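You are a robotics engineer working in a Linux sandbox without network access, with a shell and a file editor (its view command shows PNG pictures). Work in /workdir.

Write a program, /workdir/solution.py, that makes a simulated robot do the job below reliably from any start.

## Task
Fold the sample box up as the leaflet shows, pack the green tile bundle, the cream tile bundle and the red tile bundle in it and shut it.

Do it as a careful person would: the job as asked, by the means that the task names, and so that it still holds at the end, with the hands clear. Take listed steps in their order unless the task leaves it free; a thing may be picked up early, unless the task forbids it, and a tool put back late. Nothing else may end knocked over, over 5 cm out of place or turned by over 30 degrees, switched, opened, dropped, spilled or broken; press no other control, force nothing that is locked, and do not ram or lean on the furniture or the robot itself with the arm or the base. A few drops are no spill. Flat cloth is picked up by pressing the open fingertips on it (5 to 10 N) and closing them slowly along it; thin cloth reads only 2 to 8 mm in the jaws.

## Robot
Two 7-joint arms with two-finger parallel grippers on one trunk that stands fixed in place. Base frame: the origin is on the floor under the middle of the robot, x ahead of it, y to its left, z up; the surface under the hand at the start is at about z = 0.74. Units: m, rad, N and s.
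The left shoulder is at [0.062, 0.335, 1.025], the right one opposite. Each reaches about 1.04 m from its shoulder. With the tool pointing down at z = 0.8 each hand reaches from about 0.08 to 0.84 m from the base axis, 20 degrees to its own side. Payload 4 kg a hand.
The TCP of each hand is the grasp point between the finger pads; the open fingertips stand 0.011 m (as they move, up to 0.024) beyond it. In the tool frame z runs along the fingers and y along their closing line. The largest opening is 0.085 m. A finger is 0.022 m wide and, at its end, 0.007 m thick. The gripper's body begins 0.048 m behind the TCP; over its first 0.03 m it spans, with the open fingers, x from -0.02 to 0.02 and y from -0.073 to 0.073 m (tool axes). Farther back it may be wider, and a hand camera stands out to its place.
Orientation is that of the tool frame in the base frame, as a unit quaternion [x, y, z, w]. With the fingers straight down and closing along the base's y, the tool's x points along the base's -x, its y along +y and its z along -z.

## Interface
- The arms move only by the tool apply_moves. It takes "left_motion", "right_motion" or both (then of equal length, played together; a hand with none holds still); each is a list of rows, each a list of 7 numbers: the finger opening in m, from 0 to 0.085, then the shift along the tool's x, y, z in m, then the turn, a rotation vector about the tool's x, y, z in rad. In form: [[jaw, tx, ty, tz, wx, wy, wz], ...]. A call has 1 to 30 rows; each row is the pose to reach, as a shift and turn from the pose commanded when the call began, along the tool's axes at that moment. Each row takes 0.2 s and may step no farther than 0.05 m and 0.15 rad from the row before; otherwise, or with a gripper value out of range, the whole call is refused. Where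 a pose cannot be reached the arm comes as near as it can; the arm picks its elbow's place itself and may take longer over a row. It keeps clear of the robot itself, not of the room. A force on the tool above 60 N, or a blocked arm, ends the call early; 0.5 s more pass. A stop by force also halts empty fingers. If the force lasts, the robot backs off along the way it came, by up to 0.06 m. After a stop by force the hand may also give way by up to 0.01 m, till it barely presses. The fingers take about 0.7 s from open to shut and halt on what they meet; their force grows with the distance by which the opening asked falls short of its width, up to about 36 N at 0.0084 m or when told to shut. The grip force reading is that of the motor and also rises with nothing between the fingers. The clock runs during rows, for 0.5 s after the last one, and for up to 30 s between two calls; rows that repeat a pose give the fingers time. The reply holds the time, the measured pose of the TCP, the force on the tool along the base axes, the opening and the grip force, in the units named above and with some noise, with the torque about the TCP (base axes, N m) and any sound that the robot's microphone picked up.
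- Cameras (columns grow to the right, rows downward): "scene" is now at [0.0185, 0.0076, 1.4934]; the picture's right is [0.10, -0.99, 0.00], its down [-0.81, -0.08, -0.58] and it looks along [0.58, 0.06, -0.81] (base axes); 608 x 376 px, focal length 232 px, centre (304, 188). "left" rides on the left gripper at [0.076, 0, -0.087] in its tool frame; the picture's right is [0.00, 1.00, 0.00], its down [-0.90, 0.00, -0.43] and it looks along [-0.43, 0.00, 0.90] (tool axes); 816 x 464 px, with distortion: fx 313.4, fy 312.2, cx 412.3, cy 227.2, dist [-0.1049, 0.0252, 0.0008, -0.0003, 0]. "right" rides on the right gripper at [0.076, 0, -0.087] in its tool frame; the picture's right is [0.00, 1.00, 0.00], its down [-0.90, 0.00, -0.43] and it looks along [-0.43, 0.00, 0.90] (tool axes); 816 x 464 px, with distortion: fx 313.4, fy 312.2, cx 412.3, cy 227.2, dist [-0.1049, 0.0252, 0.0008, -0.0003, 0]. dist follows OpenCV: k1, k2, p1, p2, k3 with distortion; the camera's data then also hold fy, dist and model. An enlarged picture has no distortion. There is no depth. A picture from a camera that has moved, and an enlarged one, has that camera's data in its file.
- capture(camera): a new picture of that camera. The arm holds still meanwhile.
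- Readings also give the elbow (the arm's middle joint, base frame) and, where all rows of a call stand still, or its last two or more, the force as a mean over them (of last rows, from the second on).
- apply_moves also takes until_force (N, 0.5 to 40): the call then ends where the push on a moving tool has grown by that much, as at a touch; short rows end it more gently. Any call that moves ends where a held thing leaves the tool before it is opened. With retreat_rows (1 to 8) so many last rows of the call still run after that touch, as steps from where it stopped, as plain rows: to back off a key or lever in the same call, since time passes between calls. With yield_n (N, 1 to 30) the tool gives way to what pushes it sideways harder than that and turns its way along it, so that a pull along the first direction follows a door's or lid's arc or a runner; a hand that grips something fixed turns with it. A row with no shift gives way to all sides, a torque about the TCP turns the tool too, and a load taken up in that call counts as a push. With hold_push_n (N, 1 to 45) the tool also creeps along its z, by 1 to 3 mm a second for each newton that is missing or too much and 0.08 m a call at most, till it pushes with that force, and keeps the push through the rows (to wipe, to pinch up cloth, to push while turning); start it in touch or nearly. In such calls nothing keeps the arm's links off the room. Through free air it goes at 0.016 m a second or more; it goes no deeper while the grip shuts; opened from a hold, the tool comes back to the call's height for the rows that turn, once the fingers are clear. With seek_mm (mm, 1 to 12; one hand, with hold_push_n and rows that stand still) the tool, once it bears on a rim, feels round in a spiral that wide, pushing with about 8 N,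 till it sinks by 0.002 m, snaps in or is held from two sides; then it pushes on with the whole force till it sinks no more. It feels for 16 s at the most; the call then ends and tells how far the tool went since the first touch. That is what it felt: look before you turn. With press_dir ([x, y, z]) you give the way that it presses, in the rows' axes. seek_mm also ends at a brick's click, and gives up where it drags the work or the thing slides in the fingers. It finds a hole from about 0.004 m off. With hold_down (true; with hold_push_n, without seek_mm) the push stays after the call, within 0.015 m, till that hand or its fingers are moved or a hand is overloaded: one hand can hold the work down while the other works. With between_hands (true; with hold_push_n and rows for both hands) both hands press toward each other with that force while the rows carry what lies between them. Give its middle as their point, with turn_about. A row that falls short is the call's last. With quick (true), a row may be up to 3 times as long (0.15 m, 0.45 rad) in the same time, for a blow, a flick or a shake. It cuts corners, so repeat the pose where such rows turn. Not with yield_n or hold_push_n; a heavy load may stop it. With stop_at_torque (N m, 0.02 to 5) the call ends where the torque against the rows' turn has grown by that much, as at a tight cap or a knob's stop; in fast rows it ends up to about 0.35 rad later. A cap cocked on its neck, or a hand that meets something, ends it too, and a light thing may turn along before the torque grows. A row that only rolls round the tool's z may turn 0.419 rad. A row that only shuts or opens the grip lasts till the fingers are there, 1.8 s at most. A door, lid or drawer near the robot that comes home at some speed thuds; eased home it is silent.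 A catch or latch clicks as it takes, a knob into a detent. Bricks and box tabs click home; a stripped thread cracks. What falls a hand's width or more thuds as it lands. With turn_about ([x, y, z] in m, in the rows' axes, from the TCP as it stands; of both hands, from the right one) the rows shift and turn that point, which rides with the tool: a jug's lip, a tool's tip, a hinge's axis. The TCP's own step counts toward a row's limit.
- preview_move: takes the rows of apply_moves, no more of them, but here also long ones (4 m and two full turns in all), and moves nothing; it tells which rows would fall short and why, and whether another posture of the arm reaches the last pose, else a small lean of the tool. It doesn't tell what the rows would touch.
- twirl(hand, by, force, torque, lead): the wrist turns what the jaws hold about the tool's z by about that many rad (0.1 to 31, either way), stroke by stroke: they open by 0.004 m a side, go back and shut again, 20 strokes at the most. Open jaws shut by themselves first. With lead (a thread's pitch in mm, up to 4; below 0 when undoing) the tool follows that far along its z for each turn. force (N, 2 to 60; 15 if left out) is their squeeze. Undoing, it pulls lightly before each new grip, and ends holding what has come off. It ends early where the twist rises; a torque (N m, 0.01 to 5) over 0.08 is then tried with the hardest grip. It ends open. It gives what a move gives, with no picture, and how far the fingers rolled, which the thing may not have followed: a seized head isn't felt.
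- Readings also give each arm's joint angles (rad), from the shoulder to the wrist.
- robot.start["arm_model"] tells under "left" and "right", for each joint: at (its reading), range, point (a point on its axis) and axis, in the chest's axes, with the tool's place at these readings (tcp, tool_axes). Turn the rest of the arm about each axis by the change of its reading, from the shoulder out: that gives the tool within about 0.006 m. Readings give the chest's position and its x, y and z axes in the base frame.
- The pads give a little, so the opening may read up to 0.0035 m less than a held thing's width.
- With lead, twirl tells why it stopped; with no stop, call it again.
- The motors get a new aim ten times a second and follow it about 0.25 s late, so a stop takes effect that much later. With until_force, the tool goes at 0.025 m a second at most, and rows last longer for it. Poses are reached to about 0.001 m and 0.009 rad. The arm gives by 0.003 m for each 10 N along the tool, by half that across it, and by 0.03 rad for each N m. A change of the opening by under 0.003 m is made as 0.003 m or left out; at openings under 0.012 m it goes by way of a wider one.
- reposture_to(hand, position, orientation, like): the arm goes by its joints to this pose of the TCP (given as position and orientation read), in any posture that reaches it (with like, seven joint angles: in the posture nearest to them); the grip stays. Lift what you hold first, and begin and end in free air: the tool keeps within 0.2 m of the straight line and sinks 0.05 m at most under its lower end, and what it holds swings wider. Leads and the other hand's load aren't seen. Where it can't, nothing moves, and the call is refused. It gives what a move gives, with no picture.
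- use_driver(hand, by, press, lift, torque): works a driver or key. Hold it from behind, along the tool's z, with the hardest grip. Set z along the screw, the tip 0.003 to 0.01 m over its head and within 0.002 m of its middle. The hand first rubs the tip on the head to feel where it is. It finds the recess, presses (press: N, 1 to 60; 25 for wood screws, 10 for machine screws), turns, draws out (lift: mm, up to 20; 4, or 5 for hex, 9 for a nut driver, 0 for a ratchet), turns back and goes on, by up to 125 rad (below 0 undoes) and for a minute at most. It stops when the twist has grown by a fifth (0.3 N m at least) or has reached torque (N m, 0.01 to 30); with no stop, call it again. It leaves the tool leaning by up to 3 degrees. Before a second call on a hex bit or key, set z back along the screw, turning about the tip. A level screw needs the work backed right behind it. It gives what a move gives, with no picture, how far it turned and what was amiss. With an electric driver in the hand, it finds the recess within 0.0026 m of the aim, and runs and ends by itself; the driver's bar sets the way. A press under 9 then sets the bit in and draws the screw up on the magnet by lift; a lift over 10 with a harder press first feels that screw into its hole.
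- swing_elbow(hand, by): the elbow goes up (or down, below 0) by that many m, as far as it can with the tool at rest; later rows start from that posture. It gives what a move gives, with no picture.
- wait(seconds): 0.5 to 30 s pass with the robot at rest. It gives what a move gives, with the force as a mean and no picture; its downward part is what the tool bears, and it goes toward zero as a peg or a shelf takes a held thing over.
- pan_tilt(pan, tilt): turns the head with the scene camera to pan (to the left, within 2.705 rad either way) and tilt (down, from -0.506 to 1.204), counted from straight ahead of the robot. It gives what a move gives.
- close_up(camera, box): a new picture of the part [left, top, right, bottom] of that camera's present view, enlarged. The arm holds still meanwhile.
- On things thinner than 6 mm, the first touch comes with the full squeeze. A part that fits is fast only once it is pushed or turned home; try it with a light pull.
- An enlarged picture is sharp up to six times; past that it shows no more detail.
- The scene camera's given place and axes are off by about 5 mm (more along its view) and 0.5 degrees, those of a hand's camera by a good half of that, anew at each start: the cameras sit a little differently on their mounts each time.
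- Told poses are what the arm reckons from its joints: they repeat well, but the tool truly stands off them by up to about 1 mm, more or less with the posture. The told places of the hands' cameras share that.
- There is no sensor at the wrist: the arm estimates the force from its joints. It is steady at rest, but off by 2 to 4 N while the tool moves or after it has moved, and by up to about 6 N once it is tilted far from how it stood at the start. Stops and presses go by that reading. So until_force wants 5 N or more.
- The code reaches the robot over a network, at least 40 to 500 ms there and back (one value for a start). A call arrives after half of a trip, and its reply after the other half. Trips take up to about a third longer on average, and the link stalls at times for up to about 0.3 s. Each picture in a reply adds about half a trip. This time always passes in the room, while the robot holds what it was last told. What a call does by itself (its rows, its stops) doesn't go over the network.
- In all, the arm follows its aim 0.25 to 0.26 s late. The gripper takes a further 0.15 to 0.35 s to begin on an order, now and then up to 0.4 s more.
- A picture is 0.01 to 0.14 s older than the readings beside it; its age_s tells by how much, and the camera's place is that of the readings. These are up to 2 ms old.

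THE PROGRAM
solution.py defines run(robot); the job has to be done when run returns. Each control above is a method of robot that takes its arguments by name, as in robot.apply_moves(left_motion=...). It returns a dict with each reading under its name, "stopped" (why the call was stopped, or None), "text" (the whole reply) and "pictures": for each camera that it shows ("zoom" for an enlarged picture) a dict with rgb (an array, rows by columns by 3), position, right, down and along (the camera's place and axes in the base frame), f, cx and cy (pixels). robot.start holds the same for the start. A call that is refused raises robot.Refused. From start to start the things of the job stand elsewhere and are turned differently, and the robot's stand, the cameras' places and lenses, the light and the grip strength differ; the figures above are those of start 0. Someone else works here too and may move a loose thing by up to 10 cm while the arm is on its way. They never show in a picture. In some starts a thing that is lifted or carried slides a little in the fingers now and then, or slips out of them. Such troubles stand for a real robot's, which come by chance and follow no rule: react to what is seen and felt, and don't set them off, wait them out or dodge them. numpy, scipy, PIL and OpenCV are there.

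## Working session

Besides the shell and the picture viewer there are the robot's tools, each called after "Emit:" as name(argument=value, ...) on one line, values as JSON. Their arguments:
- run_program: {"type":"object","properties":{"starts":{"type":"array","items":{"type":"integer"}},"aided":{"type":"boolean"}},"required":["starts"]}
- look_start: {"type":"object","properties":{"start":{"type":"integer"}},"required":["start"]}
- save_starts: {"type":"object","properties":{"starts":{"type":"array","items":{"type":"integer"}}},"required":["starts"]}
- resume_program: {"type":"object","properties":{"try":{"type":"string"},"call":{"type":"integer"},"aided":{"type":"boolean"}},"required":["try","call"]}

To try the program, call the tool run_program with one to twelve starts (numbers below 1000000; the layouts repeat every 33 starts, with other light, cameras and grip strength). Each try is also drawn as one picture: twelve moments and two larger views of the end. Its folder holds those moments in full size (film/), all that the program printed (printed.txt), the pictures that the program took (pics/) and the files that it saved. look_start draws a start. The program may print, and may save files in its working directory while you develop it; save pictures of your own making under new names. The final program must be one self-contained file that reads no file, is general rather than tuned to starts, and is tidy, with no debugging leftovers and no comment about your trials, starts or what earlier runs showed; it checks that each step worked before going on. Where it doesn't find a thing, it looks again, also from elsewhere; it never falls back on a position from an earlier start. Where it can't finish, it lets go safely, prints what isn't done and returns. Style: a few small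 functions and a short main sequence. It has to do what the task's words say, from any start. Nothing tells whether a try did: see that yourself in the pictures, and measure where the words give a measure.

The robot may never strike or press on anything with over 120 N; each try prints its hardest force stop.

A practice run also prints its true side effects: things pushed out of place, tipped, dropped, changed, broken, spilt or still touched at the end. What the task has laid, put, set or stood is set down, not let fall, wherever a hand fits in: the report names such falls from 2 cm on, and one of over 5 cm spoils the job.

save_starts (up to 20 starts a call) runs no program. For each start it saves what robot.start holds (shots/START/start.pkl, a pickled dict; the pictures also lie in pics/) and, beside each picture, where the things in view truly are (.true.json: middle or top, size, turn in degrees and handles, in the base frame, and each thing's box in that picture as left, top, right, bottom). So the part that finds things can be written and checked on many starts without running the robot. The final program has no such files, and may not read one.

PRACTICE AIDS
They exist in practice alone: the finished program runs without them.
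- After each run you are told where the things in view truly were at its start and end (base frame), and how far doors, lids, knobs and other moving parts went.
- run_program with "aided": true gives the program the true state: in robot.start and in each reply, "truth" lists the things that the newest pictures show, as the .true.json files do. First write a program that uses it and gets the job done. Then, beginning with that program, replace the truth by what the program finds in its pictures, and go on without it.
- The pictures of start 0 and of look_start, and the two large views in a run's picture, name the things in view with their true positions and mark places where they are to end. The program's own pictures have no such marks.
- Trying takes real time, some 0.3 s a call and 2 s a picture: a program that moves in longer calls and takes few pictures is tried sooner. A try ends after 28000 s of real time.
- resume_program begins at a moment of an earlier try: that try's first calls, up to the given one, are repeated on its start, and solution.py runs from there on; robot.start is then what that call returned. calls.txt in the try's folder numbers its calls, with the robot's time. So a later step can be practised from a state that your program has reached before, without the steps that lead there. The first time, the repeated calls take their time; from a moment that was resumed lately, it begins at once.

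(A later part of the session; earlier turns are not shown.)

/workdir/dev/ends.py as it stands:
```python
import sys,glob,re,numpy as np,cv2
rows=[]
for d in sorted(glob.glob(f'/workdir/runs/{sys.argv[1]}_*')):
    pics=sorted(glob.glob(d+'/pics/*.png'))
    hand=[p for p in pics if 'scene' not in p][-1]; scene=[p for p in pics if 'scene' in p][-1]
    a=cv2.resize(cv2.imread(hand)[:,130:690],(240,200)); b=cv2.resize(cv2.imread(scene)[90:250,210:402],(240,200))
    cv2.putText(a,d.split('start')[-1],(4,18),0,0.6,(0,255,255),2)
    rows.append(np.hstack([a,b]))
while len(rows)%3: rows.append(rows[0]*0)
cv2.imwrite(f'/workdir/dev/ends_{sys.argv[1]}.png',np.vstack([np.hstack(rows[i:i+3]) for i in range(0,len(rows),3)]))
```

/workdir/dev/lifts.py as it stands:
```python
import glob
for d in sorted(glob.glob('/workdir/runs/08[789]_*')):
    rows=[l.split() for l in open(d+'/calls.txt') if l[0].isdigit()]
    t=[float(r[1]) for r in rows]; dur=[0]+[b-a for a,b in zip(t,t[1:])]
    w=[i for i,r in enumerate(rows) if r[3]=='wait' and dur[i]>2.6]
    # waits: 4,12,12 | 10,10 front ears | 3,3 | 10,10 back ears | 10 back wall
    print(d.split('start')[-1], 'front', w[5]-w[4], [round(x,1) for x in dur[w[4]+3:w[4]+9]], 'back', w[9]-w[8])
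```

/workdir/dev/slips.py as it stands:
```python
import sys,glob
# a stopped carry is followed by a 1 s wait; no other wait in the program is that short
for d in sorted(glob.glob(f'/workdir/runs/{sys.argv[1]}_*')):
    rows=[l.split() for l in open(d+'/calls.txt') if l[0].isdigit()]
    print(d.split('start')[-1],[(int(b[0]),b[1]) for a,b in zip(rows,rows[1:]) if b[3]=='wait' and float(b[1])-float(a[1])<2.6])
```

View /workdir/runs/089_start258/film.png

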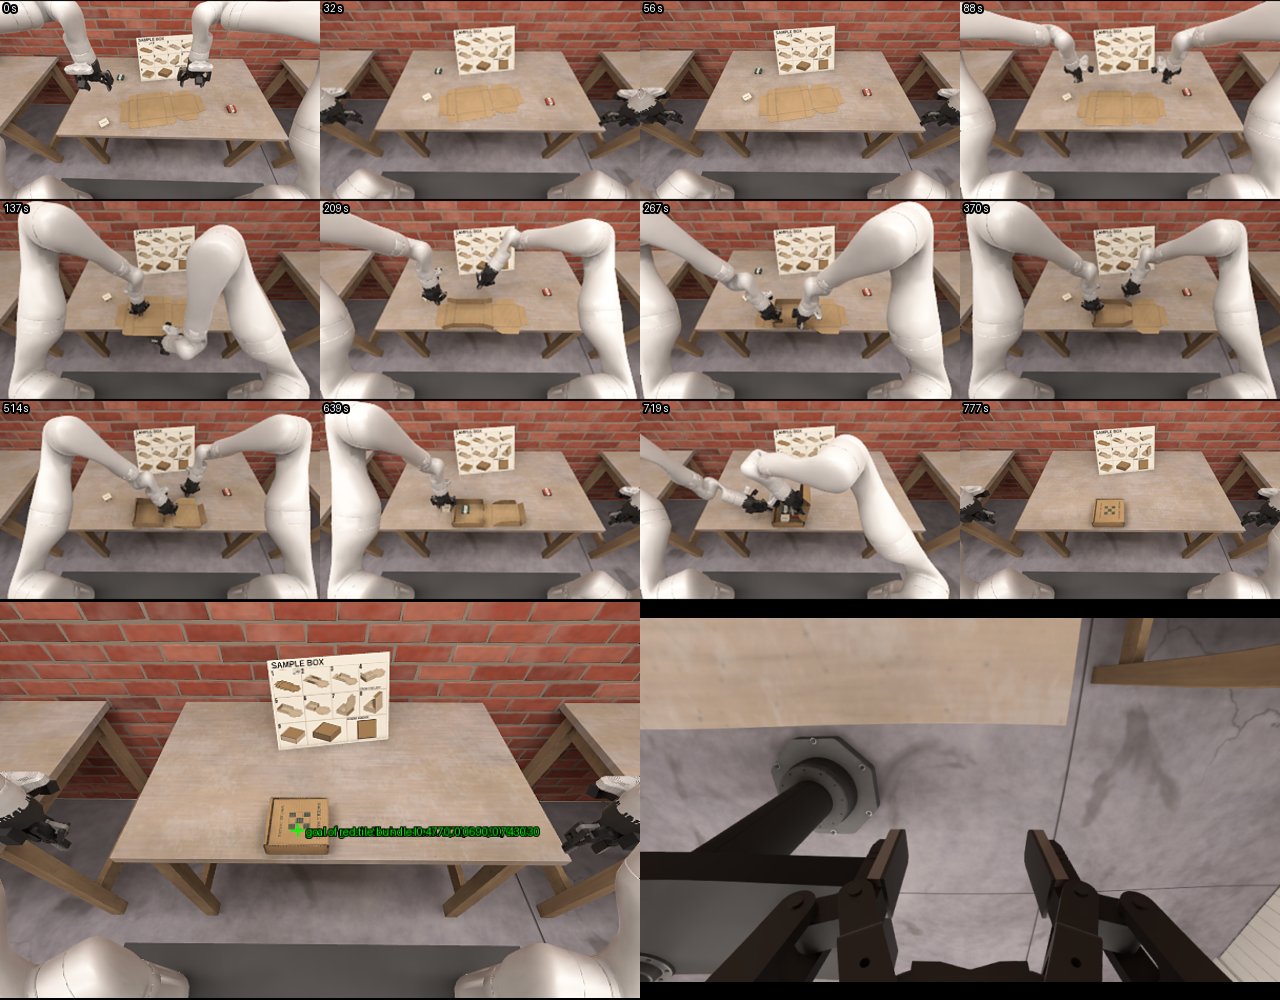

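Emit:
run_program(starts=[1003,2417,5555,9120,12345,27182,31415,46001,77777,123456,500021,999001])

```text
start 1003: the program ran to its end; ended at 742 s after 285 calls; force stops 0; side effects: none; picture: runs/090_start1003/film.png
truly, at the start (base frame, m): sample box middle [0.645, 0.161, 0.741], turned 144.0 degrees; green tile bundle middle [0.623, 0.442, 0.749], turned 153.0 degrees; sample box inside top [0.644, 0.16, 0.743], turned 144.0 degrees; cream tile bundle middle [0.772, 0.403, 0.749], turned 24.0 degrees; red tile bundle middle [0.54, -0.28, 0.749], turned 57.0 degrees; sample box right front ear middle [0.625, 0.315, 0.741], turned to -0.0 degrees (shut 90.0, open 0.0); sample box lid flap middle [0.454, -0.098, 0.741], turned to 0.0 degrees (shut 90.0, open 0.0); sample box lid middle [0.515, -0.015, 0.741], turned to 0.0 degrees (shut 90.0, open 0.0); sample box right lid wing middle [0.435, 0.039, 0.741], turned to 0.0 degrees (shut 90.0, open 0.0); sample box right side middle [0.559, 0.225, 0.741], turned to -0.0 degrees (shut 90.0, open 0.0); sample box left lid wing middle [0.591, -0.075, 0.741], turned to 0.0 degrees (shut 90.0, open 0.0); sample box back wall middle [0.578, 0.071, 0.741], turned to -0.0 degrees (shut 90.0, open 0.0); sample box right back ear middle [0.492, 0.135, 0.741], turned to 0.0 degrees (shut 90.0, open 0.0); sample box front wall middle [0.711, 0.252, 0.741], turned to -0.0 degrees (shut 90.0, open 0.0); sample box wall top middle [0.729, 0.275, 0.741], turned to -0.0 degrees (shut 90.0, open 0.0); sample box inner wall middle [0.746, 0.298, 0.741], turned to -0.0 degrees (shut 90.0, open 0.0)
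truly, at the end (base frame, m): sample box middle [0.52, 0.07, 0.741], turned 180.0 degrees; green tile bundle middle [0.55, 0.091, 0.752], turned -180.0 degrees; sample box inside top [0.52, 0.068, 0.743], turned 180.0 degrees; cream tile bundle middle [0.491, 0.091, 0.752], turned 0.0 degrees
truly, parts that move: sample box right front ear turns from 90 (shut) to 0 (open) degrees: -0 at the start, -29.2 to 147.6 on the way, 89.6 at the end; sample box lid flap turns from 90 (shut) to 0 (open) degrees: 0 at the start, 0 to 100 on the way, 85.1 at the end; sample box lid turns from 90 (shut) to 0 (open) degrees: 0 at the start, -1.8 to 94.6 on the way, 94.6 at the end; sample box right lid wing turns from 90 (shut) to 0 (open) degrees: 0 at the start, -0.1 to 159.6 on the way, 94.3 at the end; sample box right side turns from 90 (shut) to 0 (open) degrees: -0 at the start, -0 to 147.1 on the way, 89.7 at the end; sample box left lid wing turns from 90 (shut) to 0 (open) degrees: 0 at the start, -0.1 to 156.2 on the way, 92.6 at the end; sample box back wall turns from 90 (shut) to 0 (open) degrees: -0 at the start, -1.7 to 90.5 on the way, 87.7 at the end; sample box right back ear turns from 90 (shut) to 0 (open) degrees: 0 at the start, -29.1 to 146.6 on the way, 89.5 at the end
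The box is folded, packed and shut.

start 2417: the program ran to its end; ended at 682 s after 280 calls; force stops 0; side effects: none; picture: runs/090_start2417/film.png
truly, at the start (base frame, m): sample box middle [0.601, 0.153, 0.741], turned 172.0 degrees; green tile bundle middle [0.595, 0.399, 0.749], turned 60.0 degrees; sample box inside top [0.601, 0.151, 0.743], turned 172.0 degrees; cream tile bundle middle [0.787, 0.341, 0.749], turned 2.0 degrees; red tile bundle middle [0.587, -0.241, 0.749], turned -177.0 degrees; sample box right lid wing middle [0.476, -0.055, 0.741], turned to 0.0 degrees (shut 90.0, open 0.0); sample box lid middle [0.572, -0.065, 0.741], turned to 0.0 degrees (shut 90.0, open 0.0); sample box lid flap middle [0.558, -0.166, 0.741], turned to 0.0 degrees (shut 90.0, open 0.0); sample box right back ear middle [0.48, 0.056, 0.741], turned to 0.0 degrees (shut 90.0, open 0.0); sample box right front ear middle [0.51, 0.278, 0.741], turned to -0.0 degrees (shut 90.0, open 0.0); sample box inner wall middle [0.623, 0.321, 0.741], turned to -0.0 degrees (shut 90.0, open 0.0); sample box back wall middle [0.586, 0.041, 0.741], turned to -0.0 degrees (shut 90.0, open 0.0); sample box wall top middle [0.62, 0.293, 0.741], turned to -0.0 degrees (shut 90.0, open 0.0); sample box front wall middle [0.616, 0.264, 0.741], turned to -0.0 degrees (shut 90.0, open 0.0); sample box left lid wing middle [0.667, -0.081, 0.741], turned to 0.0 degrees (shut 90.0, open 0.0); sample box right side middle [0.495, 0.167, 0.741], turned to -0.0 degrees (shut 90.0, open 0.0)
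truly, at the end (base frame, m): sample box middle [0.528, 0.07, 0.741], turned -180.0 degrees; green tile bundle middle [0.559, 0.091, 0.752], turned 91.0 degrees; sample box inside top [0.528, 0.068, 0.743], turned -180.0 degrees; cream tile bundle middle [0.498, 0.09, 0.752], turned 0.0 degrees
truly, parts that move: sample box right lid wing turns from 90 (shut) to 0 (open) degrees: 0 at the start, -0.1 to 158.1 on the way, 94.3 at the end; sample box lid turns from 90 (shut) to 0 (open) degrees: 0 at the start, -2 to 94.2 on the way, 94.2 at the end; sample box lid flap turns from 90 (shut) to 0 (open) degrees: 0 at the start, 0 to 104.8 on the way, 85.5 at the end; sample box right back ear turns from 90 (shut) to 0 (open) degrees: 0 at the start, -36 to 146.5 on the way, 89.5 at the end; sample box right front ear turns from 90 (shut) to 0 (open) degrees: -0 at the start, -36 to 146.6 on the way, 89.6 at the end; sample box inner wall turns from 90 (shut) to 0 (open) degrees: -0 at the start, -0 to 108.3 on the way, 91.8 at the end; sample box back wall turns from 90 (shut) to 0 (open) degrees: -0 at the start, -1.7 to 90.5 on the way, 87.7 at the end; sample box wall top turns from 90 (shut) to 0 (open) degrees: -0 at the start, -0 to 98.3 on the way, 87.4 at the end
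The box is folded, packed and shut.

start 5555: the program ran to its end; ended at 676 s after 271 calls; force stops 0; side effects: none; picture: runs/090_start5555/film.png
truly, at the start (base frame, m): sample box middle [0.601, 0.094, 0.741], turned 148.0 degrees; green tile bundle middle [0.533, 0.421, 0.749], turned 76.0 degrees; sample box inside top [0.6, 0.093, 0.743], turned 148.0 degrees; cream tile bundle middle [0.628, 0.457, 0.749], turned 1.0 degrees; red tile bundle middle [0.512, -0.313, 0.749], turned -17.0 degrees; sample box lid middle [0.483, -0.091, 0.741], turned to -0.0 degrees (shut 90.0, open 0.0); sample box right lid wing middle [0.4, -0.041, 0.741], turned to 0.0 degrees (shut 90.0, open 0.0); sample box lid flap middle [0.428, -0.177, 0.741], turned to 0.0 degrees (shut 90.0, open 0.0); sample box back wall middle [0.541, 0.0, 0.741], turned to -0.0 degrees (shut 90.0, open 0.0); sample box right front ear middle [0.571, 0.247, 0.741], turned to -0.0 degrees (shut 90.0, open 0.0); sample box left lid wing middle [0.563, -0.145, 0.741], turned to 0.0 degrees (shut 90.0, open 0.0); sample box right back ear middle [0.451, 0.058, 0.741], turned to 0.0 degrees (shut 90.0, open 0.0); sample box right side middle [0.511, 0.152, 0.741], turned to 0.0 degrees (shut 90.0, open 0.0); sample box left back ear middle [0.631, -0.057, 0.741], turned to 0.0 degrees (shut 90.0, open 0.0); sample box front wall middle [0.661, 0.189, 0.741], turned to -0.0 degrees (shut 90.0, open 0.0); sample box wall top middle [0.677, 0.214, 0.741], turned to -0.0 degrees (shut 90.0, open 0.0)
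truly, at the end (base frame, m): sample box middle [0.532, 0.07, 0.741], turned 180.0 degrees; green tile bundle middle [0.561, 0.091, 0.752], turned 90.0 degrees; sample box inside top [0.532, 0.068, 0.743], turned 180.0 degrees; cream tile bundle middle [0.501, 0.091, 0.752], turned 0.0 degrees
truly, parts that move: sample box lid turns from 90 (shut) to 0 (open) degrees: -0 at the start, -2.2 to 94.2 on the way, 94.2 at the end; sample box right lid wing turns from 90 (shut) to 0 (open) degrees: 0 at the start, -0.1 to 161.1 on the way, 94.6 at the end; sample box lid flap turns from 90 (shut) to 0 (open) degrees: 0 at the start, 0 to 101 on the way, 85.6 at the end; sample box back wall turns from 90 (shut) to 0 (open) degrees: -0 at the start, -1.7 to 90.5 on the way, 87.9 at the end; sample box right front ear turns from 90 (shut) to 0 (open) degrees: -0 at the start, -36.5 to 149 on the way, 89.6 at the end; sample box left lid wing turns from 90 (shut) to 0 (open) degrees: 0 at the start, 0 to 159.1 on the way, 94.9 at the end; sample box right back ear turns from 90 (shut) to 0 (open) degrees: 0 at the start, -36.4 to 145.8 on the way, 89.5 at the end; sample box right side turns from 90 (shut) to 0 (open) degrees: 0 at the start, -0.2 to 148.7 on the way, 89.6 at the end
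The box is folded, packed and shut.

start 9120: the program ran to its end; ended at 730 s after 294 calls; force stops 0; side effects: none; picture: runs/090_start9120/film.png
truly, at the start (base frame, m): sample box middle [0.619, 0.043, 0.741], turned 166.0 degrees; green tile bundle middle [0.478, 0.22, 0.749], turned 88.0 degrees; sample box inside top [0.619, 0.041, 0.743], turned 166.0 degrees; cream tile bundle middle [0.836, 0.133, 0.749], turned 24.0 degrees; red tile bundle middle [0.546, -0.407, 0.749], turned -147.0 degrees; sample box right front ear middle [0.542, 0.177, 0.741], turned to -0.0 degrees (shut 90.0, open 0.0); sample box right side middle [0.515, 0.068, 0.741], turned to -0.0 degrees (shut 90.0, open 0.0); sample box lid flap middle [0.543, -0.27, 0.741], turned to 0.0 degrees (shut 90.0, open 0.0); sample box front wall middle [0.645, 0.152, 0.741], turned to -0.0 degrees (shut 90.0, open 0.0); sample box wall top middle [0.652, 0.18, 0.741], turned to -0.0 degrees (shut 90.0, open 0.0); sample box right lid wing middle [0.472, -0.151, 0.741], turned to 0.0 degrees (shut 90.0, open 0.0); sample box inner wall middle [0.659, 0.208, 0.741], turned to -0.0 degrees (shut 90.0, open 0.0); sample box lid middle [0.567, -0.17, 0.741], turned to 0.0 degrees (shut 90.0, open 0.0); sample box left lid wing middle [0.661, -0.196, 0.741], turned to 0.0 degrees (shut 90.0, open 0.0); sample box right back ear middle [0.489, -0.041, 0.741], turned to 0.0 degrees (shut 90.0, open 0.0); sample box back wall middle [0.593, -0.066, 0.741], turned to -0.0 degrees (shut 90.0, open 0.0)
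truly, at the end (base frame, m): sample box middle [0.527, 0.07, 0.741], turned -180.0 degrees; green tile bundle middle [0.559, 0.093, 0.752], turned 90.0 degrees; sample box inside top [0.527, 0.069, 0.743], turned -180.0 degrees; cream tile bundle middle [0.499, 0.092, 0.752], turned 90.0 degrees
truly, parts that move: sample box right front ear turns from 90 (shut) to 0 (open) degrees: -0 at the start, -27.9 to 147.2 on the way, 89.6 at the end; sample box right side turns from 90 (shut) to 0 (open) degrees: -0 at the start, -0 to 146.8 on the way, 89.6 at the end; sample box lid flap turns from 90 (shut) to 0 (open) degrees: 0 at the start, 0 to 100.2 on the way, 85.1 at the end; sample box front wall turns from 90 (shut) to 0 (open) degrees: -0 at the start, -0.1 to 90.6 on the way, 89.4 at the end; sample box wall top turns from 90 (shut) to 0 (open) degrees: -0 at the start, -0 to 98.3 on the way, 87 at the end; sample box right lid wing turns from 90 (shut) to 0 (open) degrees: 0 at the start, -0.1 to 160.7 on the way, 94.9 at the end; sample box inner wall turns from 90 (shut) to 0 (open) degrees: -0 at the start, -0 to 108 on the way, 92.2 at the end; sample box lid turns from 90 (shut) to 0 (open) degrees: 0 at the start, -2.1 to 94.6 on the way, 94.6 at the end
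The box is folded, packed and shut.

start 12345: the program ran to its end; ended at 700 s after 259 calls; force stops 0; side effects: none; picture: runs/090_start12345/film.png
truly, at the start (base frame, m): sample box middle [0.668, 0.13, 0.741], turned 157.0 degrees; green tile bundle middle [0.704, 0.44, 0.749], turned -3.0 degrees; sample box inside top [0.667, 0.129, 0.743], turned 157.0 degrees; cream tile bundle middle [0.838, 0.299, 0.749], turned 130.0 degrees; red tile bundle middle [0.552, -0.32, 0.749], turned -48.0 degrees; sample box right front ear middle [0.612, 0.275, 0.741], turned to -0.0 degrees (shut 90.0, open 0.0); sample box right lid wing middle [0.493, -0.038, 0.741], turned to 0.0 degrees (shut 90.0, open 0.0); sample box lid middle [0.583, -0.072, 0.741], turned to 0.0 degrees (shut 90.0, open 0.0); sample box right side middle [0.569, 0.171, 0.741], turned to -0.0 degrees (shut 90.0, open 0.0); sample box lid flap middle [0.544, -0.167, 0.741], turned to 0.0 degrees (shut 90.0, open 0.0); sample box right back ear middle [0.526, 0.068, 0.741], turned to 0.0 degrees (shut 90.0, open 0.0); sample box wall top middle [0.722, 0.26, 0.741], turned to -0.0 degrees (shut 90.0, open 0.0); sample box front wall middle [0.711, 0.234, 0.741], turned to -0.0 degrees (shut 90.0, open 0.0); sample box inner wall middle [0.733, 0.287, 0.741], turned to -0.0 degrees (shut 90.0, open 0.0); sample box back wall middle [0.625, 0.026, 0.741], turned to -0.0 degrees (shut 90.0, open 0.0); sample box left lid wing middle [0.672, -0.113, 0.741], turned to 0.0 degrees (shut 90.0, open 0.0)
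truly, at the end (base frame, m): sample box middle [0.521, 0.071, 0.741], turned -180.0 degrees; green tile bundle middle [0.552, 0.093, 0.752], turned 1.0 degrees; sample box inside top [0.521, 0.069, 0.743], turned -180.0 degrees; cream tile bundle middle [0.492, 0.092, 0.752], turned 90.0 degrees
truly, parts that move: sample box right front ear turns from 90 (shut) to 0 (open) degrees: -0 at the start, -27.9 to 143.8 on the way, 89.6 at the end; sample box right lid wing turns from 90 (shut) to 0 (open) degrees: 0 at the start, -0.1 to 160.5 on the way, 94.8 at the end; sample box lid turns from 90 (shut) to 0 (open) degrees: 0 at the start, -2.3 to 94.2 on the way, 94.2 at the end; sample box right side turns from 90 (shut) to 0 (open) degrees: -0 at the start, -0 to 146.7 on the way, 89.6 at the end; sample box lid flap turns from 90 (shut) to 0 (open) degrees: 0 at the start, 0 to 103.3 on the way, 85.5 at the end; sample box right back ear turns from 90 (shut) to 0 (open) degrees: 0 at the start, -27.9 to 145.2 on the way, 89.5 at the end; sample box wall top turns from 90 (shut) to 0 (open) degrees: -0 at the start, -0 to 98.1 on the way, 88.2 at the end; sample box front wall turns from 90 (shut) to 0 (open) degrees: -0 at the start, -0 to 90.6 on the way, 89.4 at the end
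The box is folded, packed and shut.

start 27182: the program ran to its end; ended at 724 s after 265 calls; force stops 0; side effects: none; picture: runs/090_start27182/film.png
truly, at the start (base frame, m): sample box middle [0.625, -0.031, 0.741], turned -178.0 degrees; green tile bundle middle [0.747, 0.242, 0.749], turned -41.0 degrees; sample box inside top [0.625, -0.032, 0.743], turned -178.0 degrees; cream tile bundle middle [0.608, 0.424, 0.749], turned 103.0 degrees; red tile bundle middle [0.657, -0.402, 0.749], turned 80.0 degrees; sample box right lid wing middle [0.534, -0.256, 0.741], turned to 0.0 degrees (shut 90.0, open 0.0); sample box right back ear middle [0.521, -0.145, 0.741], turned to 0.0 degrees (shut 90.0, open 0.0); sample box lid middle [0.631, -0.25, 0.741], turned to 0.0 degrees (shut 90.0, open 0.0); sample box back wall middle [0.628, -0.143, 0.741], turned to -0.0 degrees (shut 90.0, open 0.0); sample box right side middle [0.517, -0.034, 0.741], turned to -0.0 degrees (shut 90.0, open 0.0); sample box right front ear middle [0.514, 0.079, 0.741], turned to -0.0 degrees (shut 90.0, open 0.0); sample box inner wall middle [0.62, 0.139, 0.741], turned to -0.0 degrees (shut 90.0, open 0.0); sample box lid flap middle [0.634, -0.352, 0.741], turned to 0.0 degrees (shut 90.0, open 0.0); sample box wall top middle [0.621, 0.11, 0.741], turned to -0.0 degrees (shut 90.0, open 0.0); sample box front wall middle [0.621, 0.082, 0.741], turned to -0.0 degrees (shut 90.0, open 0.0); sample box left lid wing middle [0.728, -0.25, 0.741], turned to 0.0 degrees (shut 90.0, open 0.0)
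truly, at the end (base frame, m): sample box middle [0.474, 0.071, 0.741], turned -180.0 degrees; green tile bundle middle [0.505, 0.093, 0.752], turned 0.0 degrees; sample box inside top [0.474, 0.069, 0.743], turned -180.0 degrees; cream tile bundle middle [0.445, 0.091, 0.752], turned 90.0 degrees
truly, parts that move: sample box right lid wing turns from 90 (shut) to 0 (open) degrees: 0 at the start, 0 to 160.5 on the way, 94.8 at the end; sample box right back ear turns from 90 (shut) to 0 (open) degrees: 0 at the start, -30.1 to 147.7 on the way, 89.5 at the end; sample box lid turns from 90 (shut) to 0 (open) degrees: 0 at the start, -2.3 to 94.6 on the way, 94.6 at the end; sample box back wall turns from 90 (shut) to 0 (open) degrees: -0 at the start, -1.8 to 90.5 on the way, 87.7 at the end; sample box right side turns from 90 (shut) to 0 (open) degrees: -0 at the start, -0.7 to 147.3 on the way, 89.7 at the end; sample box right front ear turns from 90 (shut) to 0 (open) degrees: -0 at the start, -30.2 to 148.5 on the way, 89.6 at the end; sample box inner wall turns from 90 (shut) to 0 (open) degrees: -0 at the start, -0 to 107.6 on the way, 86.4 at the end; sample box lid flap turns from 90 (shut) to 0 (open) degrees: 0 at the start, 0 to 102.2 on the way, 85.1 at the end
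The box is folded, packed and shut.

start 31415: the program ran to its end; ended at 697 s after 265 calls; force stops 0; side effects: none; picture: runs/090_start31415/film.png
truly, at the start (base frame, m): sample box middle [0.658, 0.109, 0.741], turned 169.0 degrees; green tile bundle middle [0.71, 0.413, 0.749], turned -111.0 degrees; sample box inside top [0.657, 0.108, 0.743], turned 169.0 degrees; cream tile bundle middle [0.508, 0.341, 0.749], turned 63.0 degrees; red tile bundle middle [0.78, -0.273, 0.749], turned 170.0 degrees; sample box right front ear middle [0.575, 0.241, 0.741], turned to -0.0 degrees (shut 90.0, open 0.0); sample box right side middle [0.552, 0.13, 0.741], turned to -0.0 degrees (shut 90.0, open 0.0); sample box right lid wing middle [0.519, -0.09, 0.741], turned to 0.0 degrees (shut 90.0, open 0.0); sample box wall top middle [0.685, 0.248, 0.741], turned to -0.0 degrees (shut 90.0, open 0.0); sample box front wall middle [0.68, 0.219, 0.741], turned to -0.0 degrees (shut 90.0, open 0.0); sample box inner wall middle [0.691, 0.276, 0.741], turned to -0.0 degrees (shut 90.0, open 0.0); sample box lid flap middle [0.594, -0.206, 0.741], turned to 0.0 degrees (shut 90.0, open 0.0); sample box right back ear middle [0.531, 0.021, 0.741], turned to 0.0 degrees (shut 90.0, open 0.0); sample box lid middle [0.614, -0.106, 0.741], turned to 0.0 degrees (shut 90.0, open 0.0); sample box back wall middle [0.635, -0.001, 0.741], turned to -0.0 degrees (shut 90.0, open 0.0); sample box left lid wing middle [0.709, -0.128, 0.741], turned to 0.0 degrees (shut 90.0, open 0.0)
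truly, at the end (base frame, m): sample box middle [0.528, 0.071, 0.741], turned -180.0 degrees; green tile bundle middle [0.561, 0.093, 0.752], turned -90.0 degrees; sample box inside top [0.528, 0.069, 0.743], turned -180.0 degrees; cream tile bundle middle [0.504, 0.092, 0.752], turned 1.0 degrees
truly, parts that move: sample box right front ear turns from 90 (shut) to 0 (open) degrees: -0 at the start, -27.7 to 143.5 on the way, 89.6 at the end; sample box right side turns from 90 (shut) to 0 (open) degrees: -0 at the start, -0.1 to 146.1 on the way, 89.6 at the end; sample box right lid wing turns from 90 (shut) to 0 (open) degrees: 0 at the start, -0.3 to 158.7 on the way, 94.3 at the end; sample box wall top turns from 90 (shut) to 0 (open) degrees: -0 at the start, -0.1 to 98.2 on the way, 85.4 at the end; sample box front wall turns from 90 (shut) to 0 (open) degrees: -0 at the start, -0 to 90.6 on the way, 89.5 at the end; sample box inner wall turns from 90 (shut) to 0 (open) degrees: -0 at the start, -0 to 108.5 on the way, 93.8 at the end; sample box lid flap turns from 90 (shut) to 0 (open) degrees: 0 at the start, 0 to 101 on the way, 85.6 at the end; sample box right back ear turns from 90 (shut) to 0 (open) degrees: 0 at the start, -27.7 to 146.7 on the way, 89.5 at the end
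The box is folded, packed and shut.

start 46001: the program ran to its end; ended at 753 s after 267 calls; force stops 0; side effects: none; picture: runs/090_start46001/film.png
truly, at the start (base frame, m): sample box middle [0.658, 0.109, 0.741], turned 169.0 degrees; green tile bundle middle [0.71, 0.413, 0.749], turned -111.0 degrees; sample box inside top [0.657, 0.108, 0.743], turned 169.0 degrees; cream tile bundle middle [0.508, 0.341, 0.749], turned 63.0 degrees; red tile bundle middle [0.78, -0.273, 0.749], turned 170.0 degrees; sample box right lid wing middle [0.519, -0.09, 0.741], turned to 0.0 degrees (shut 90.0, open 0.0); sample box right back ear middle [0.531, 0.021, 0.741], turned to 0.0 degrees (shut 90.0, open 0.0); sample box right front ear middle [0.575, 0.241, 0.741], turned to -0.0 degrees (shut 90.0, open 0.0); sample box lid middle [0.614, -0.106, 0.741], turned to 0.0 degrees (shut 90.0, open 0.0); sample box right side middle [0.552, 0.13, 0.741], turned to -0.0 degrees (shut 90.0, open 0.0); sample box back wall middle [0.635, -0.001, 0.741], turned to -0.0 degrees (shut 90.0, open 0.0); sample box lid flap middle [0.594, -0.206, 0.741], turned to 0.0 degrees (shut 90.0, open 0.0); sample box inner wall middle [0.691, 0.276, 0.741], turned to -0.0 degrees (shut 90.0, open 0.0); sample box wall top middle [0.685, 0.248, 0.741], turned to -0.0 degrees (shut 90.0, open 0.0); sample box front wall middle [0.68, 0.219, 0.741], turned to -0.0 degrees (shut 90.0, open 0.0)
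truly, at the end (base frame, m): sample box middle [0.527, 0.072, 0.741], turned -180.0 degrees; green tile bundle middle [0.554, 0.094, 0.752], turned -90.0 degrees; sample box inside top [0.527, 0.07, 0.743], turned -180.0 degrees; cream tile bundle middle [0.493, 0.092, 0.752], turned 1.0 degrees
truly, parts that move: sample box right lid wing turns from 90 (shut) to 0 (open) degrees: 0 at the start, 0 to 161.6 on the way, 94.8 at the end; sample box right back ear turns from 90 (shut) to 0 (open) degrees: 0 at the start, -27.9 to 145.9 on the way, 89.5 at the end; sample box right front ear turns from 90 (shut) to 0 (open) degrees: -0 at the start, -27.9 to 146.8 on the way, 89.6 at the end; sample box lid turns from 90 (shut) to 0 (open) degrees: 0 at the start, -1.9 to 94.4 on the way, 94.4 at the end; sample box right side turns from 90 (shut) to 0 (open) degrees: -0 at the start, -0.1 to 146.7 on the way, 89.9 at the end; sample box back wall turns from 90 (shut) to 0 (open) degrees: -0 at the start, -1.7 to 90.5 on the way, 87.7 at the end; sample box lid flap turns from 90 (shut) to 0 (open) degrees: 0 at the start, 0 to 101.1 on the way, 85.3 at the end; sample box inner wall turns from 90 (shut) to 0 (open) degrees: -0 at the start, -0 to 107.7 on the way, 90.2 at the end
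The box is folded, packed and shut.

start 77777: the program ran to its end; ended at 680 s after 273 calls; force stops 0; side effects: none; picture: runs/090_start77777/film.png
truly, at the start (base frame, m): sample box middle [0.529, 0.062, 0.741], turned 14.0 degrees; green tile bundle middle [0.627, 0.485, 0.749], turned 30.0 degrees; sample box inside top [0.528, 0.064, 0.743], turned 14.0 degrees; cream tile bundle middle [0.761, 0.361, 0.749], turned -22.0 degrees; red tile bundle middle [0.703, 0.098, 0.749], turned 78.0 degrees; sample box left front ear middle [0.452, -0.073, 0.741], turned to -0.0 degrees (shut 90.0, open 0.0); sample box lid flap middle [0.451, 0.374, 0.741], turned to 0.0 degrees (shut 90.0, open 0.0); sample box left side middle [0.425, 0.036, 0.741], turned to -0.0 degrees (shut 90.0, open 0.0); sample box right lid wing middle [0.569, 0.302, 0.741], turned to 0.0 degrees (shut 90.0, open 0.0); sample box front wall middle [0.556, -0.047, 0.741], turned to -0.0 degrees (shut 90.0, open 0.0); sample box left back ear middle [0.398, 0.145, 0.741], turned to 0.0 degrees (shut 90.0, open 0.0); sample box wall top middle [0.563, -0.075, 0.741], turned to -0.0 degrees (shut 90.0, open 0.0); sample box inner wall middle [0.57, -0.102, 0.741], turned to -0.0 degrees (shut 90.0, open 0.0); sample box lid middle [0.475, 0.275, 0.741], turned to 0.0 degrees (shut 90.0, open 0.0); sample box back wall middle [0.501, 0.171, 0.741], turned to -0.0 degrees (shut 90.0, open 0.0); sample box left lid wing middle [0.381, 0.255, 0.741], turned to 0.0 degrees (shut 90.0, open 0.0)
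truly, at the end (base frame, m): sample box middle [0.473, -0.071, 0.741], turned 0.0 degrees; green tile bundle middle [0.504, -0.095, 0.752], turned 0.0 degrees; sample box inside top [0.473, -0.069, 0.743], turned 0.0 degrees; cream tile bundle middle [0.442, -0.093, 0.752], turned 0.0 degrees; red tile bundle middle [0.473, -0.032, 0.752], turned 0.0 degrees
truly, parts that move: sample box left front ear turns from 90 (shut) to 0 (open) degrees: -0 at the start, -29.1 to 151.4 on the way, 89.6 at the end; sample box lid flap turns from 90 (shut) to 0 (open) degrees: 0 at the start, 0 to 100.8 on the way, 85.5 at the end; sample box left side turns from 90 (shut) to 0 (open) degrees: -0 at the start, -0.3 to 147.1 on the way, 89.6 at the end; sample box right lid wing turns from 90 (shut) to 0 (open) degrees: 0 at the start, 0 to 158.7 on the way, 94.7 at the end; sample box front wall turns from 90 (shut) to 0 (open) degrees: -0 at the start, -0 to 90.6 on the way, 89.4 at the end; sample box left back ear turns from 90 (shut) to 0 (open) degrees: 0 at the start, -29 to 146.4 on the way, 89.4 at the end; sample box wall top turns from 90 (shut) to 0 (open) degrees: -0 at the start, -0.1 to 98.1 on the way, 89.5 at the end; sample box inner wall turns from 90 (shut) to 0 (open) degrees: -0 at the start, -0 to 108.9 on the way, 89.7 at the end
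The box is folded, packed and shut.

start 123456: the program ran to its end; ended at 698 s after 260 calls; force stops 0; side effects: none; picture: runs/090_start123456/film.png
truly, at the start (base frame, m): sample box middle [0.668, 0.13, 0.741], turned 157.0 degrees; green tile bundle middle [0.704, 0.44, 0.749], turned -3.0 degrees; sample box inside top [0.667, 0.129, 0.743], turned 157.0 degrees; cream tile bundle middle [0.838, 0.299, 0.749], turned 130.0 degrees; red tile bundle middle [0.552, -0.32, 0.749], turned -48.0 degrees; sample box right front ear middle [0.612, 0.275, 0.741], turned to -0.0 degrees (shut 90.0, open 0.0); sample box right side middle [0.569, 0.171, 0.741], turned to -0.0 degrees (shut 90.0, open 0.0); sample box right lid wing middle [0.493, -0.038, 0.741], turned to 0.0 degrees (shut 90.0, open 0.0); sample box lid flap middle [0.544, -0.167, 0.741], turned to 0.0 degrees (shut 90.0, open 0.0); sample box inner wall middle [0.733, 0.287, 0.741], turned to -0.0 degrees (shut 90.0, open 0.0); sample box wall top middle [0.722, 0.26, 0.741], turned to -0.0 degrees (shut 90.0, open 0.0); sample box lid middle [0.583, -0.072, 0.741], turned to 0.0 degrees (shut 90.0, open 0.0); sample box front wall middle [0.711, 0.234, 0.741], turned to -0.0 degrees (shut 90.0, open 0.0); sample box right back ear middle [0.526, 0.068, 0.741], turned to 0.0 degrees (shut 90.0, open 0.0); sample box left lid wing middle [0.672, -0.113, 0.741], turned to 0.0 degrees (shut 90.0, open 0.0); sample box back wall middle [0.625, 0.026, 0.741], turned to -0.0 degrees (shut 90.0, open 0.0)
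truly, at the end (base frame, m): sample box middle [0.519, 0.071, 0.741], turned -180.0 degrees; green tile bundle middle [0.554, 0.092, 0.752], turned 0.0 degrees; sample box inside top [0.519, 0.07, 0.743], turned -180.0 degrees; cream tile bundle middle [0.493, 0.092, 0.752], turned 90.0 degrees
truly, parts that move: sample box right front ear turns from 90 (shut) to 0 (open) degrees: -0 at the start, -27.9 to 147.2 on the way, 89.6 at the end; sample box right side turns from 90 (shut) to 0 (open) degrees: -0 at the start, -0.6 to 146.7 on the way, 89.6 at the end; sample box right lid wing turns from 90 (shut) to 0 (open) degrees: 0 at the start, -0.1 to 161.4 on the way, 94.6 at the end; sample box lid flap turns from 90 (shut) to 0 (open) degrees: 0 at the start, 0 to 101.7 on the way, 85.2 at the end; sample box inner wall turns from 90 (shut) to 0 (open) degrees: -0 at the start, -0 to 108.4 on the way, 88.4 at the end; sample box wall top turns from 90 (shut) to 0 (open) degrees: -0 at the start, -0 to 98.2 on the way, 90.8 at the end; sample box lid turns from 90 (shut) to 0 (open) degrees: 0 at the start, -2.3 to 94.5 on the way, 94.5 at the end; sample box front wall turns from 90 (shut) to 0 (open) degrees: -0 at the start, -0 to 90.6 on the way, 89.4 at the end
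The box is folded, packed and shut.

start 500021: the program ran to its end; ended at 737 s after 292 calls; force stops 0; side effects: none; picture: runs/090_start500021/film.png
truly, at the start (base frame, m): sample box middle [0.659, -0.008, 0.741], turned 3.0 degrees; green tile bundle middle [0.6, 0.468, 0.749], turned -20.0 degrees; sample box inside top [0.659, -0.006, 0.743], turned 3.0 degrees; cream tile bundle middle [0.745, 0.443, 0.749], turned -166.0 degrees; red tile bundle middle [0.773, -0.304, 0.749], turned -90.0 degrees; sample box lid flap middle [0.645, 0.314, 0.741], turned to 0.0 degrees (shut 90.0, open 0.0); sample box left lid wing middle [0.553, 0.211, 0.741], turned to 0.0 degrees (shut 90.0, open 0.0); sample box left front ear middle [0.557, -0.125, 0.741], turned to -0.0 degrees (shut 90.0, open 0.0); sample box lid middle [0.65, 0.212, 0.741], turned to 0.0 degrees (shut 90.0, open 0.0); sample box left side middle [0.552, -0.012, 0.741], turned to -0.0 degrees (shut 90.0, open 0.0); sample box front wall middle [0.664, -0.12, 0.741], turned to -0.0 degrees (shut 90.0, open 0.0); sample box wall top middle [0.666, -0.149, 0.741], turned to -0.0 degrees (shut 90.0, open 0.0); sample box inner wall middle [0.667, -0.177, 0.741], turned to -0.0 degrees (shut 90.0, open 0.0); sample box left back ear middle [0.548, 0.099, 0.741], turned to 0.0 degrees (shut 90.0, open 0.0); sample box right lid wing middle [0.746, 0.219, 0.741], turned to 0.0 degrees (shut 90.0, open 0.0); sample box back wall middle [0.654, 0.105, 0.741], turned to -0.0 degrees (shut 90.0, open 0.0)
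truly, at the end (base frame, m): sample box middle [0.523, -0.071, 0.741], turned 0.0 degrees; green tile bundle middle [0.553, -0.095, 0.752], turned 0.0 degrees; sample box inside top [0.523, -0.069, 0.743], turned 0.0 degrees; cream tile bundle middle [0.492, -0.091, 0.752], turned -180.0 degrees
truly, parts that move: sample box lid flap turns from 90 (shut) to 0 (open) degrees: 0 at the start, -0.1 to 101.7 on the way, 85.5 at the end; sample box left lid wing turns from 90 (shut) to 0 (open) degrees: 0 at the start, 0 to 159.7 on the way, 94.7 at the end; sample box left front ear turns from 90 (shut) to 0 (open) degrees: -0 at the start, -28 to 150.3 on the way, 89.6 at the end; sample box lid turns from 90 (shut) to 0 (open) degrees: 0 at the start, -2.4 to 94.2 on the way, 94.2 at the end; sample box left side turns from 90 (shut) to 0 (open) degrees: -0 at the start, -0.5 to 146.8 on the way, 91.2 at the end; sample box front wall turns from 90 (shut) to 0 (open) degrees: -0 at the start, -0 to 90.6 on the way, 89.4 at the end; sample box wall top turns from 90 (shut) to 0 (open) degrees: -0 at the start, -0 to 98.1 on the way, 89.1 at the end; sample box inner wall turns from 90 (shut) to 0 (open) degrees: -0 at the start, -0 to 108 on the way, 90.1 at the end
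The box is folded, packed and shut.

start 999001: the program ran to its end; ended at 727 s after 277 calls; force stops 0; side effects: none; picture: runs/090_start999001/film.png
truly, at the start (base frame, m): sample box middle [0.61, 0.013, 0.741], turned -160.0 degrees; green tile bundle middle [0.67, 0.279, 0.749], turned -53.0 degrees; sample box inside top [0.611, 0.012, 0.743], turned -160.0 degrees; cream tile bundle middle [0.554, 0.417, 0.749], turned -36.0 degrees; red tile bundle middle [0.503, -0.413, 0.749], turned 114.0 degrees; sample box right back ear middle [0.548, -0.128, 0.741], turned to 0.0 degrees (shut 90.0, open 0.0); sample box right lid wing middle [0.595, -0.229, 0.741], turned to 0.0 degrees (shut 90.0, open 0.0); sample box right side middle [0.509, -0.024, 0.741], turned to -0.0 degrees (shut 90.0, open 0.0); sample box back wall middle [0.649, -0.092, 0.741], turned to -0.0 degrees (shut 90.0, open 0.0); sample box inner wall middle [0.552, 0.173, 0.741], turned to -0.0 degrees (shut 90.0, open 0.0); sample box wall top middle [0.562, 0.146, 0.741], turned to -0.0 degrees (shut 90.0, open 0.0); sample box lid middle [0.685, -0.193, 0.741], turned to 0.0 degrees (shut 90.0, open 0.0); sample box front wall middle [0.571, 0.119, 0.741], turned to -0.0 degrees (shut 90.0, open 0.0); sample box right front ear middle [0.471, 0.082, 0.741], turned to -0.0 degrees (shut 90.0, open 0.0); sample box left front ear middle [0.672, 0.156, 0.741], turned to -0.0 degrees (shut 90.0, open 0.0); sample box left back ear middle [0.749, -0.055, 0.741], turned to 0.0 degrees (shut 90.0, open 0.0)
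truly, at the end (base frame, m): sample box middle [0.469, 0.071, 0.741], turned -180.0 degrees; green tile bundle middle [0.502, 0.093, 0.752], turned -89.0 degrees; sample box inside top [0.469, 0.069, 0.743], turned -180.0 degrees; cream tile bundle middle [0.441, 0.092, 0.752], turned -89.0 degrees
truly, parts that move: sample box right back ear turns from 90 (shut) to 0 (open) degrees: 0 at the start, -31.1 to 146.4 on the way, 89.5 at the end; sample box right lid wing turns from 90 (shut) to 0 (open) degrees: 0 at the start, 0 to 161 on the way, 94.7 at the end; sample box right side turns from 90 (shut) to 0 (open) degrees: -0 at the start, -0.2 to 147.5 on the way, 89.7 at the end; sample box back wall turns from 90 (shut) to 0 (open) degrees: -0 at the start, -1.8 to 90.5 on the way, 87.6 at the end; sample box inner wall turns from 90 (shut) to 0 (open) degrees: -0 at the start, -0 to 108.4 on the way, 88.7 at the end; sample box wall top turns from 90 (shut) to 0 (open) degrees: -0 at the start, -0 to 98.2 on the way, 90.5 at the end; sample box lid turns from 90 (shut) to 0 (open) degrees: 0 at the start, -2.3 to 94 on the way, 94 at the end; sample box front wall turns from 90 (shut) to 0 (open) degrees: -0 at the start, -0 to 90.6 on the way, 89.4 at the end
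The box is folded, packed and shut.
```

```bash
cd /workdir && python dev/ends.py 090; python dev/slips.py 090; sed -i "s/08\[789\]_\*/090_*/" dev/lifts.py; python dev/lifts.py
```

```text
1003 []
12345 []
123456 []
2417 []
27182 []
31415 []
46001 []
500021 [(226, '573.9')]
5555 []
77777 []
9120 [(225, '557.8')]
999001 []
1003 front 37 [2.6, 2.4, 1.7, 3.9, 5.5, 1.4] back 9
12345 front 37 [2.7, 2.5, 1.7, 3.9, 6.3, 1.5] back 9
123456 front 37 [3.4, 2.5, 1.7, 3.9, 5.5, 1.3] back 9
2417 front 49 [2.6, 2.1, 1.6, 3.7, 1.8, 1.0] back 9
27182 front 37 [2.8, 3.2, 1.8, 4.0, 5.6, 1.3] back 9
31415 front 37 [2.7, 2.3, 1.7, 3.9, 5.6, 1.2] back 9
46001 front 38 [2.8, 2.5, 1.9, 4.0, 5.7, 1.4] back 9
500021 front 38 [2.6, 2.6, 1.7, 3.9, 5.6, 1.2] back 9
5555 front 37 [2.5, 2.4, 1.6, 3.9, 5.4, 1.2] back 9
77777 front 40 [2.5, 3.0, 1.6, 3.9, 5.5, 1.1] back 9
9120 front 45 [2.6, 0.8, 1.9, 0.8, 1.2, 1.3] back 9
999001 front 37 [2.7, 2.4, 1.7, 4.0, 5.5, 1.3] back 9
```

View /workdir/dev/ends_090.png

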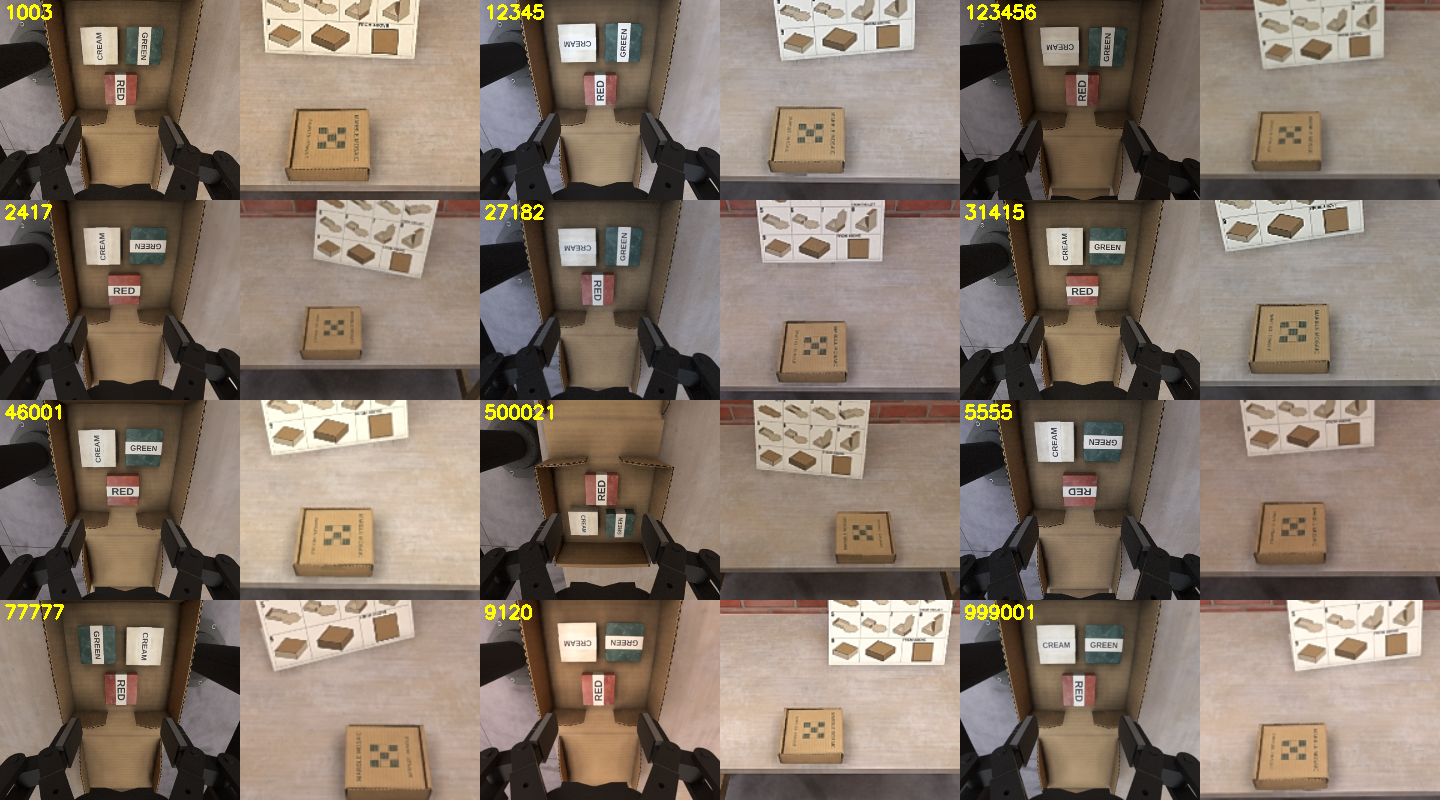

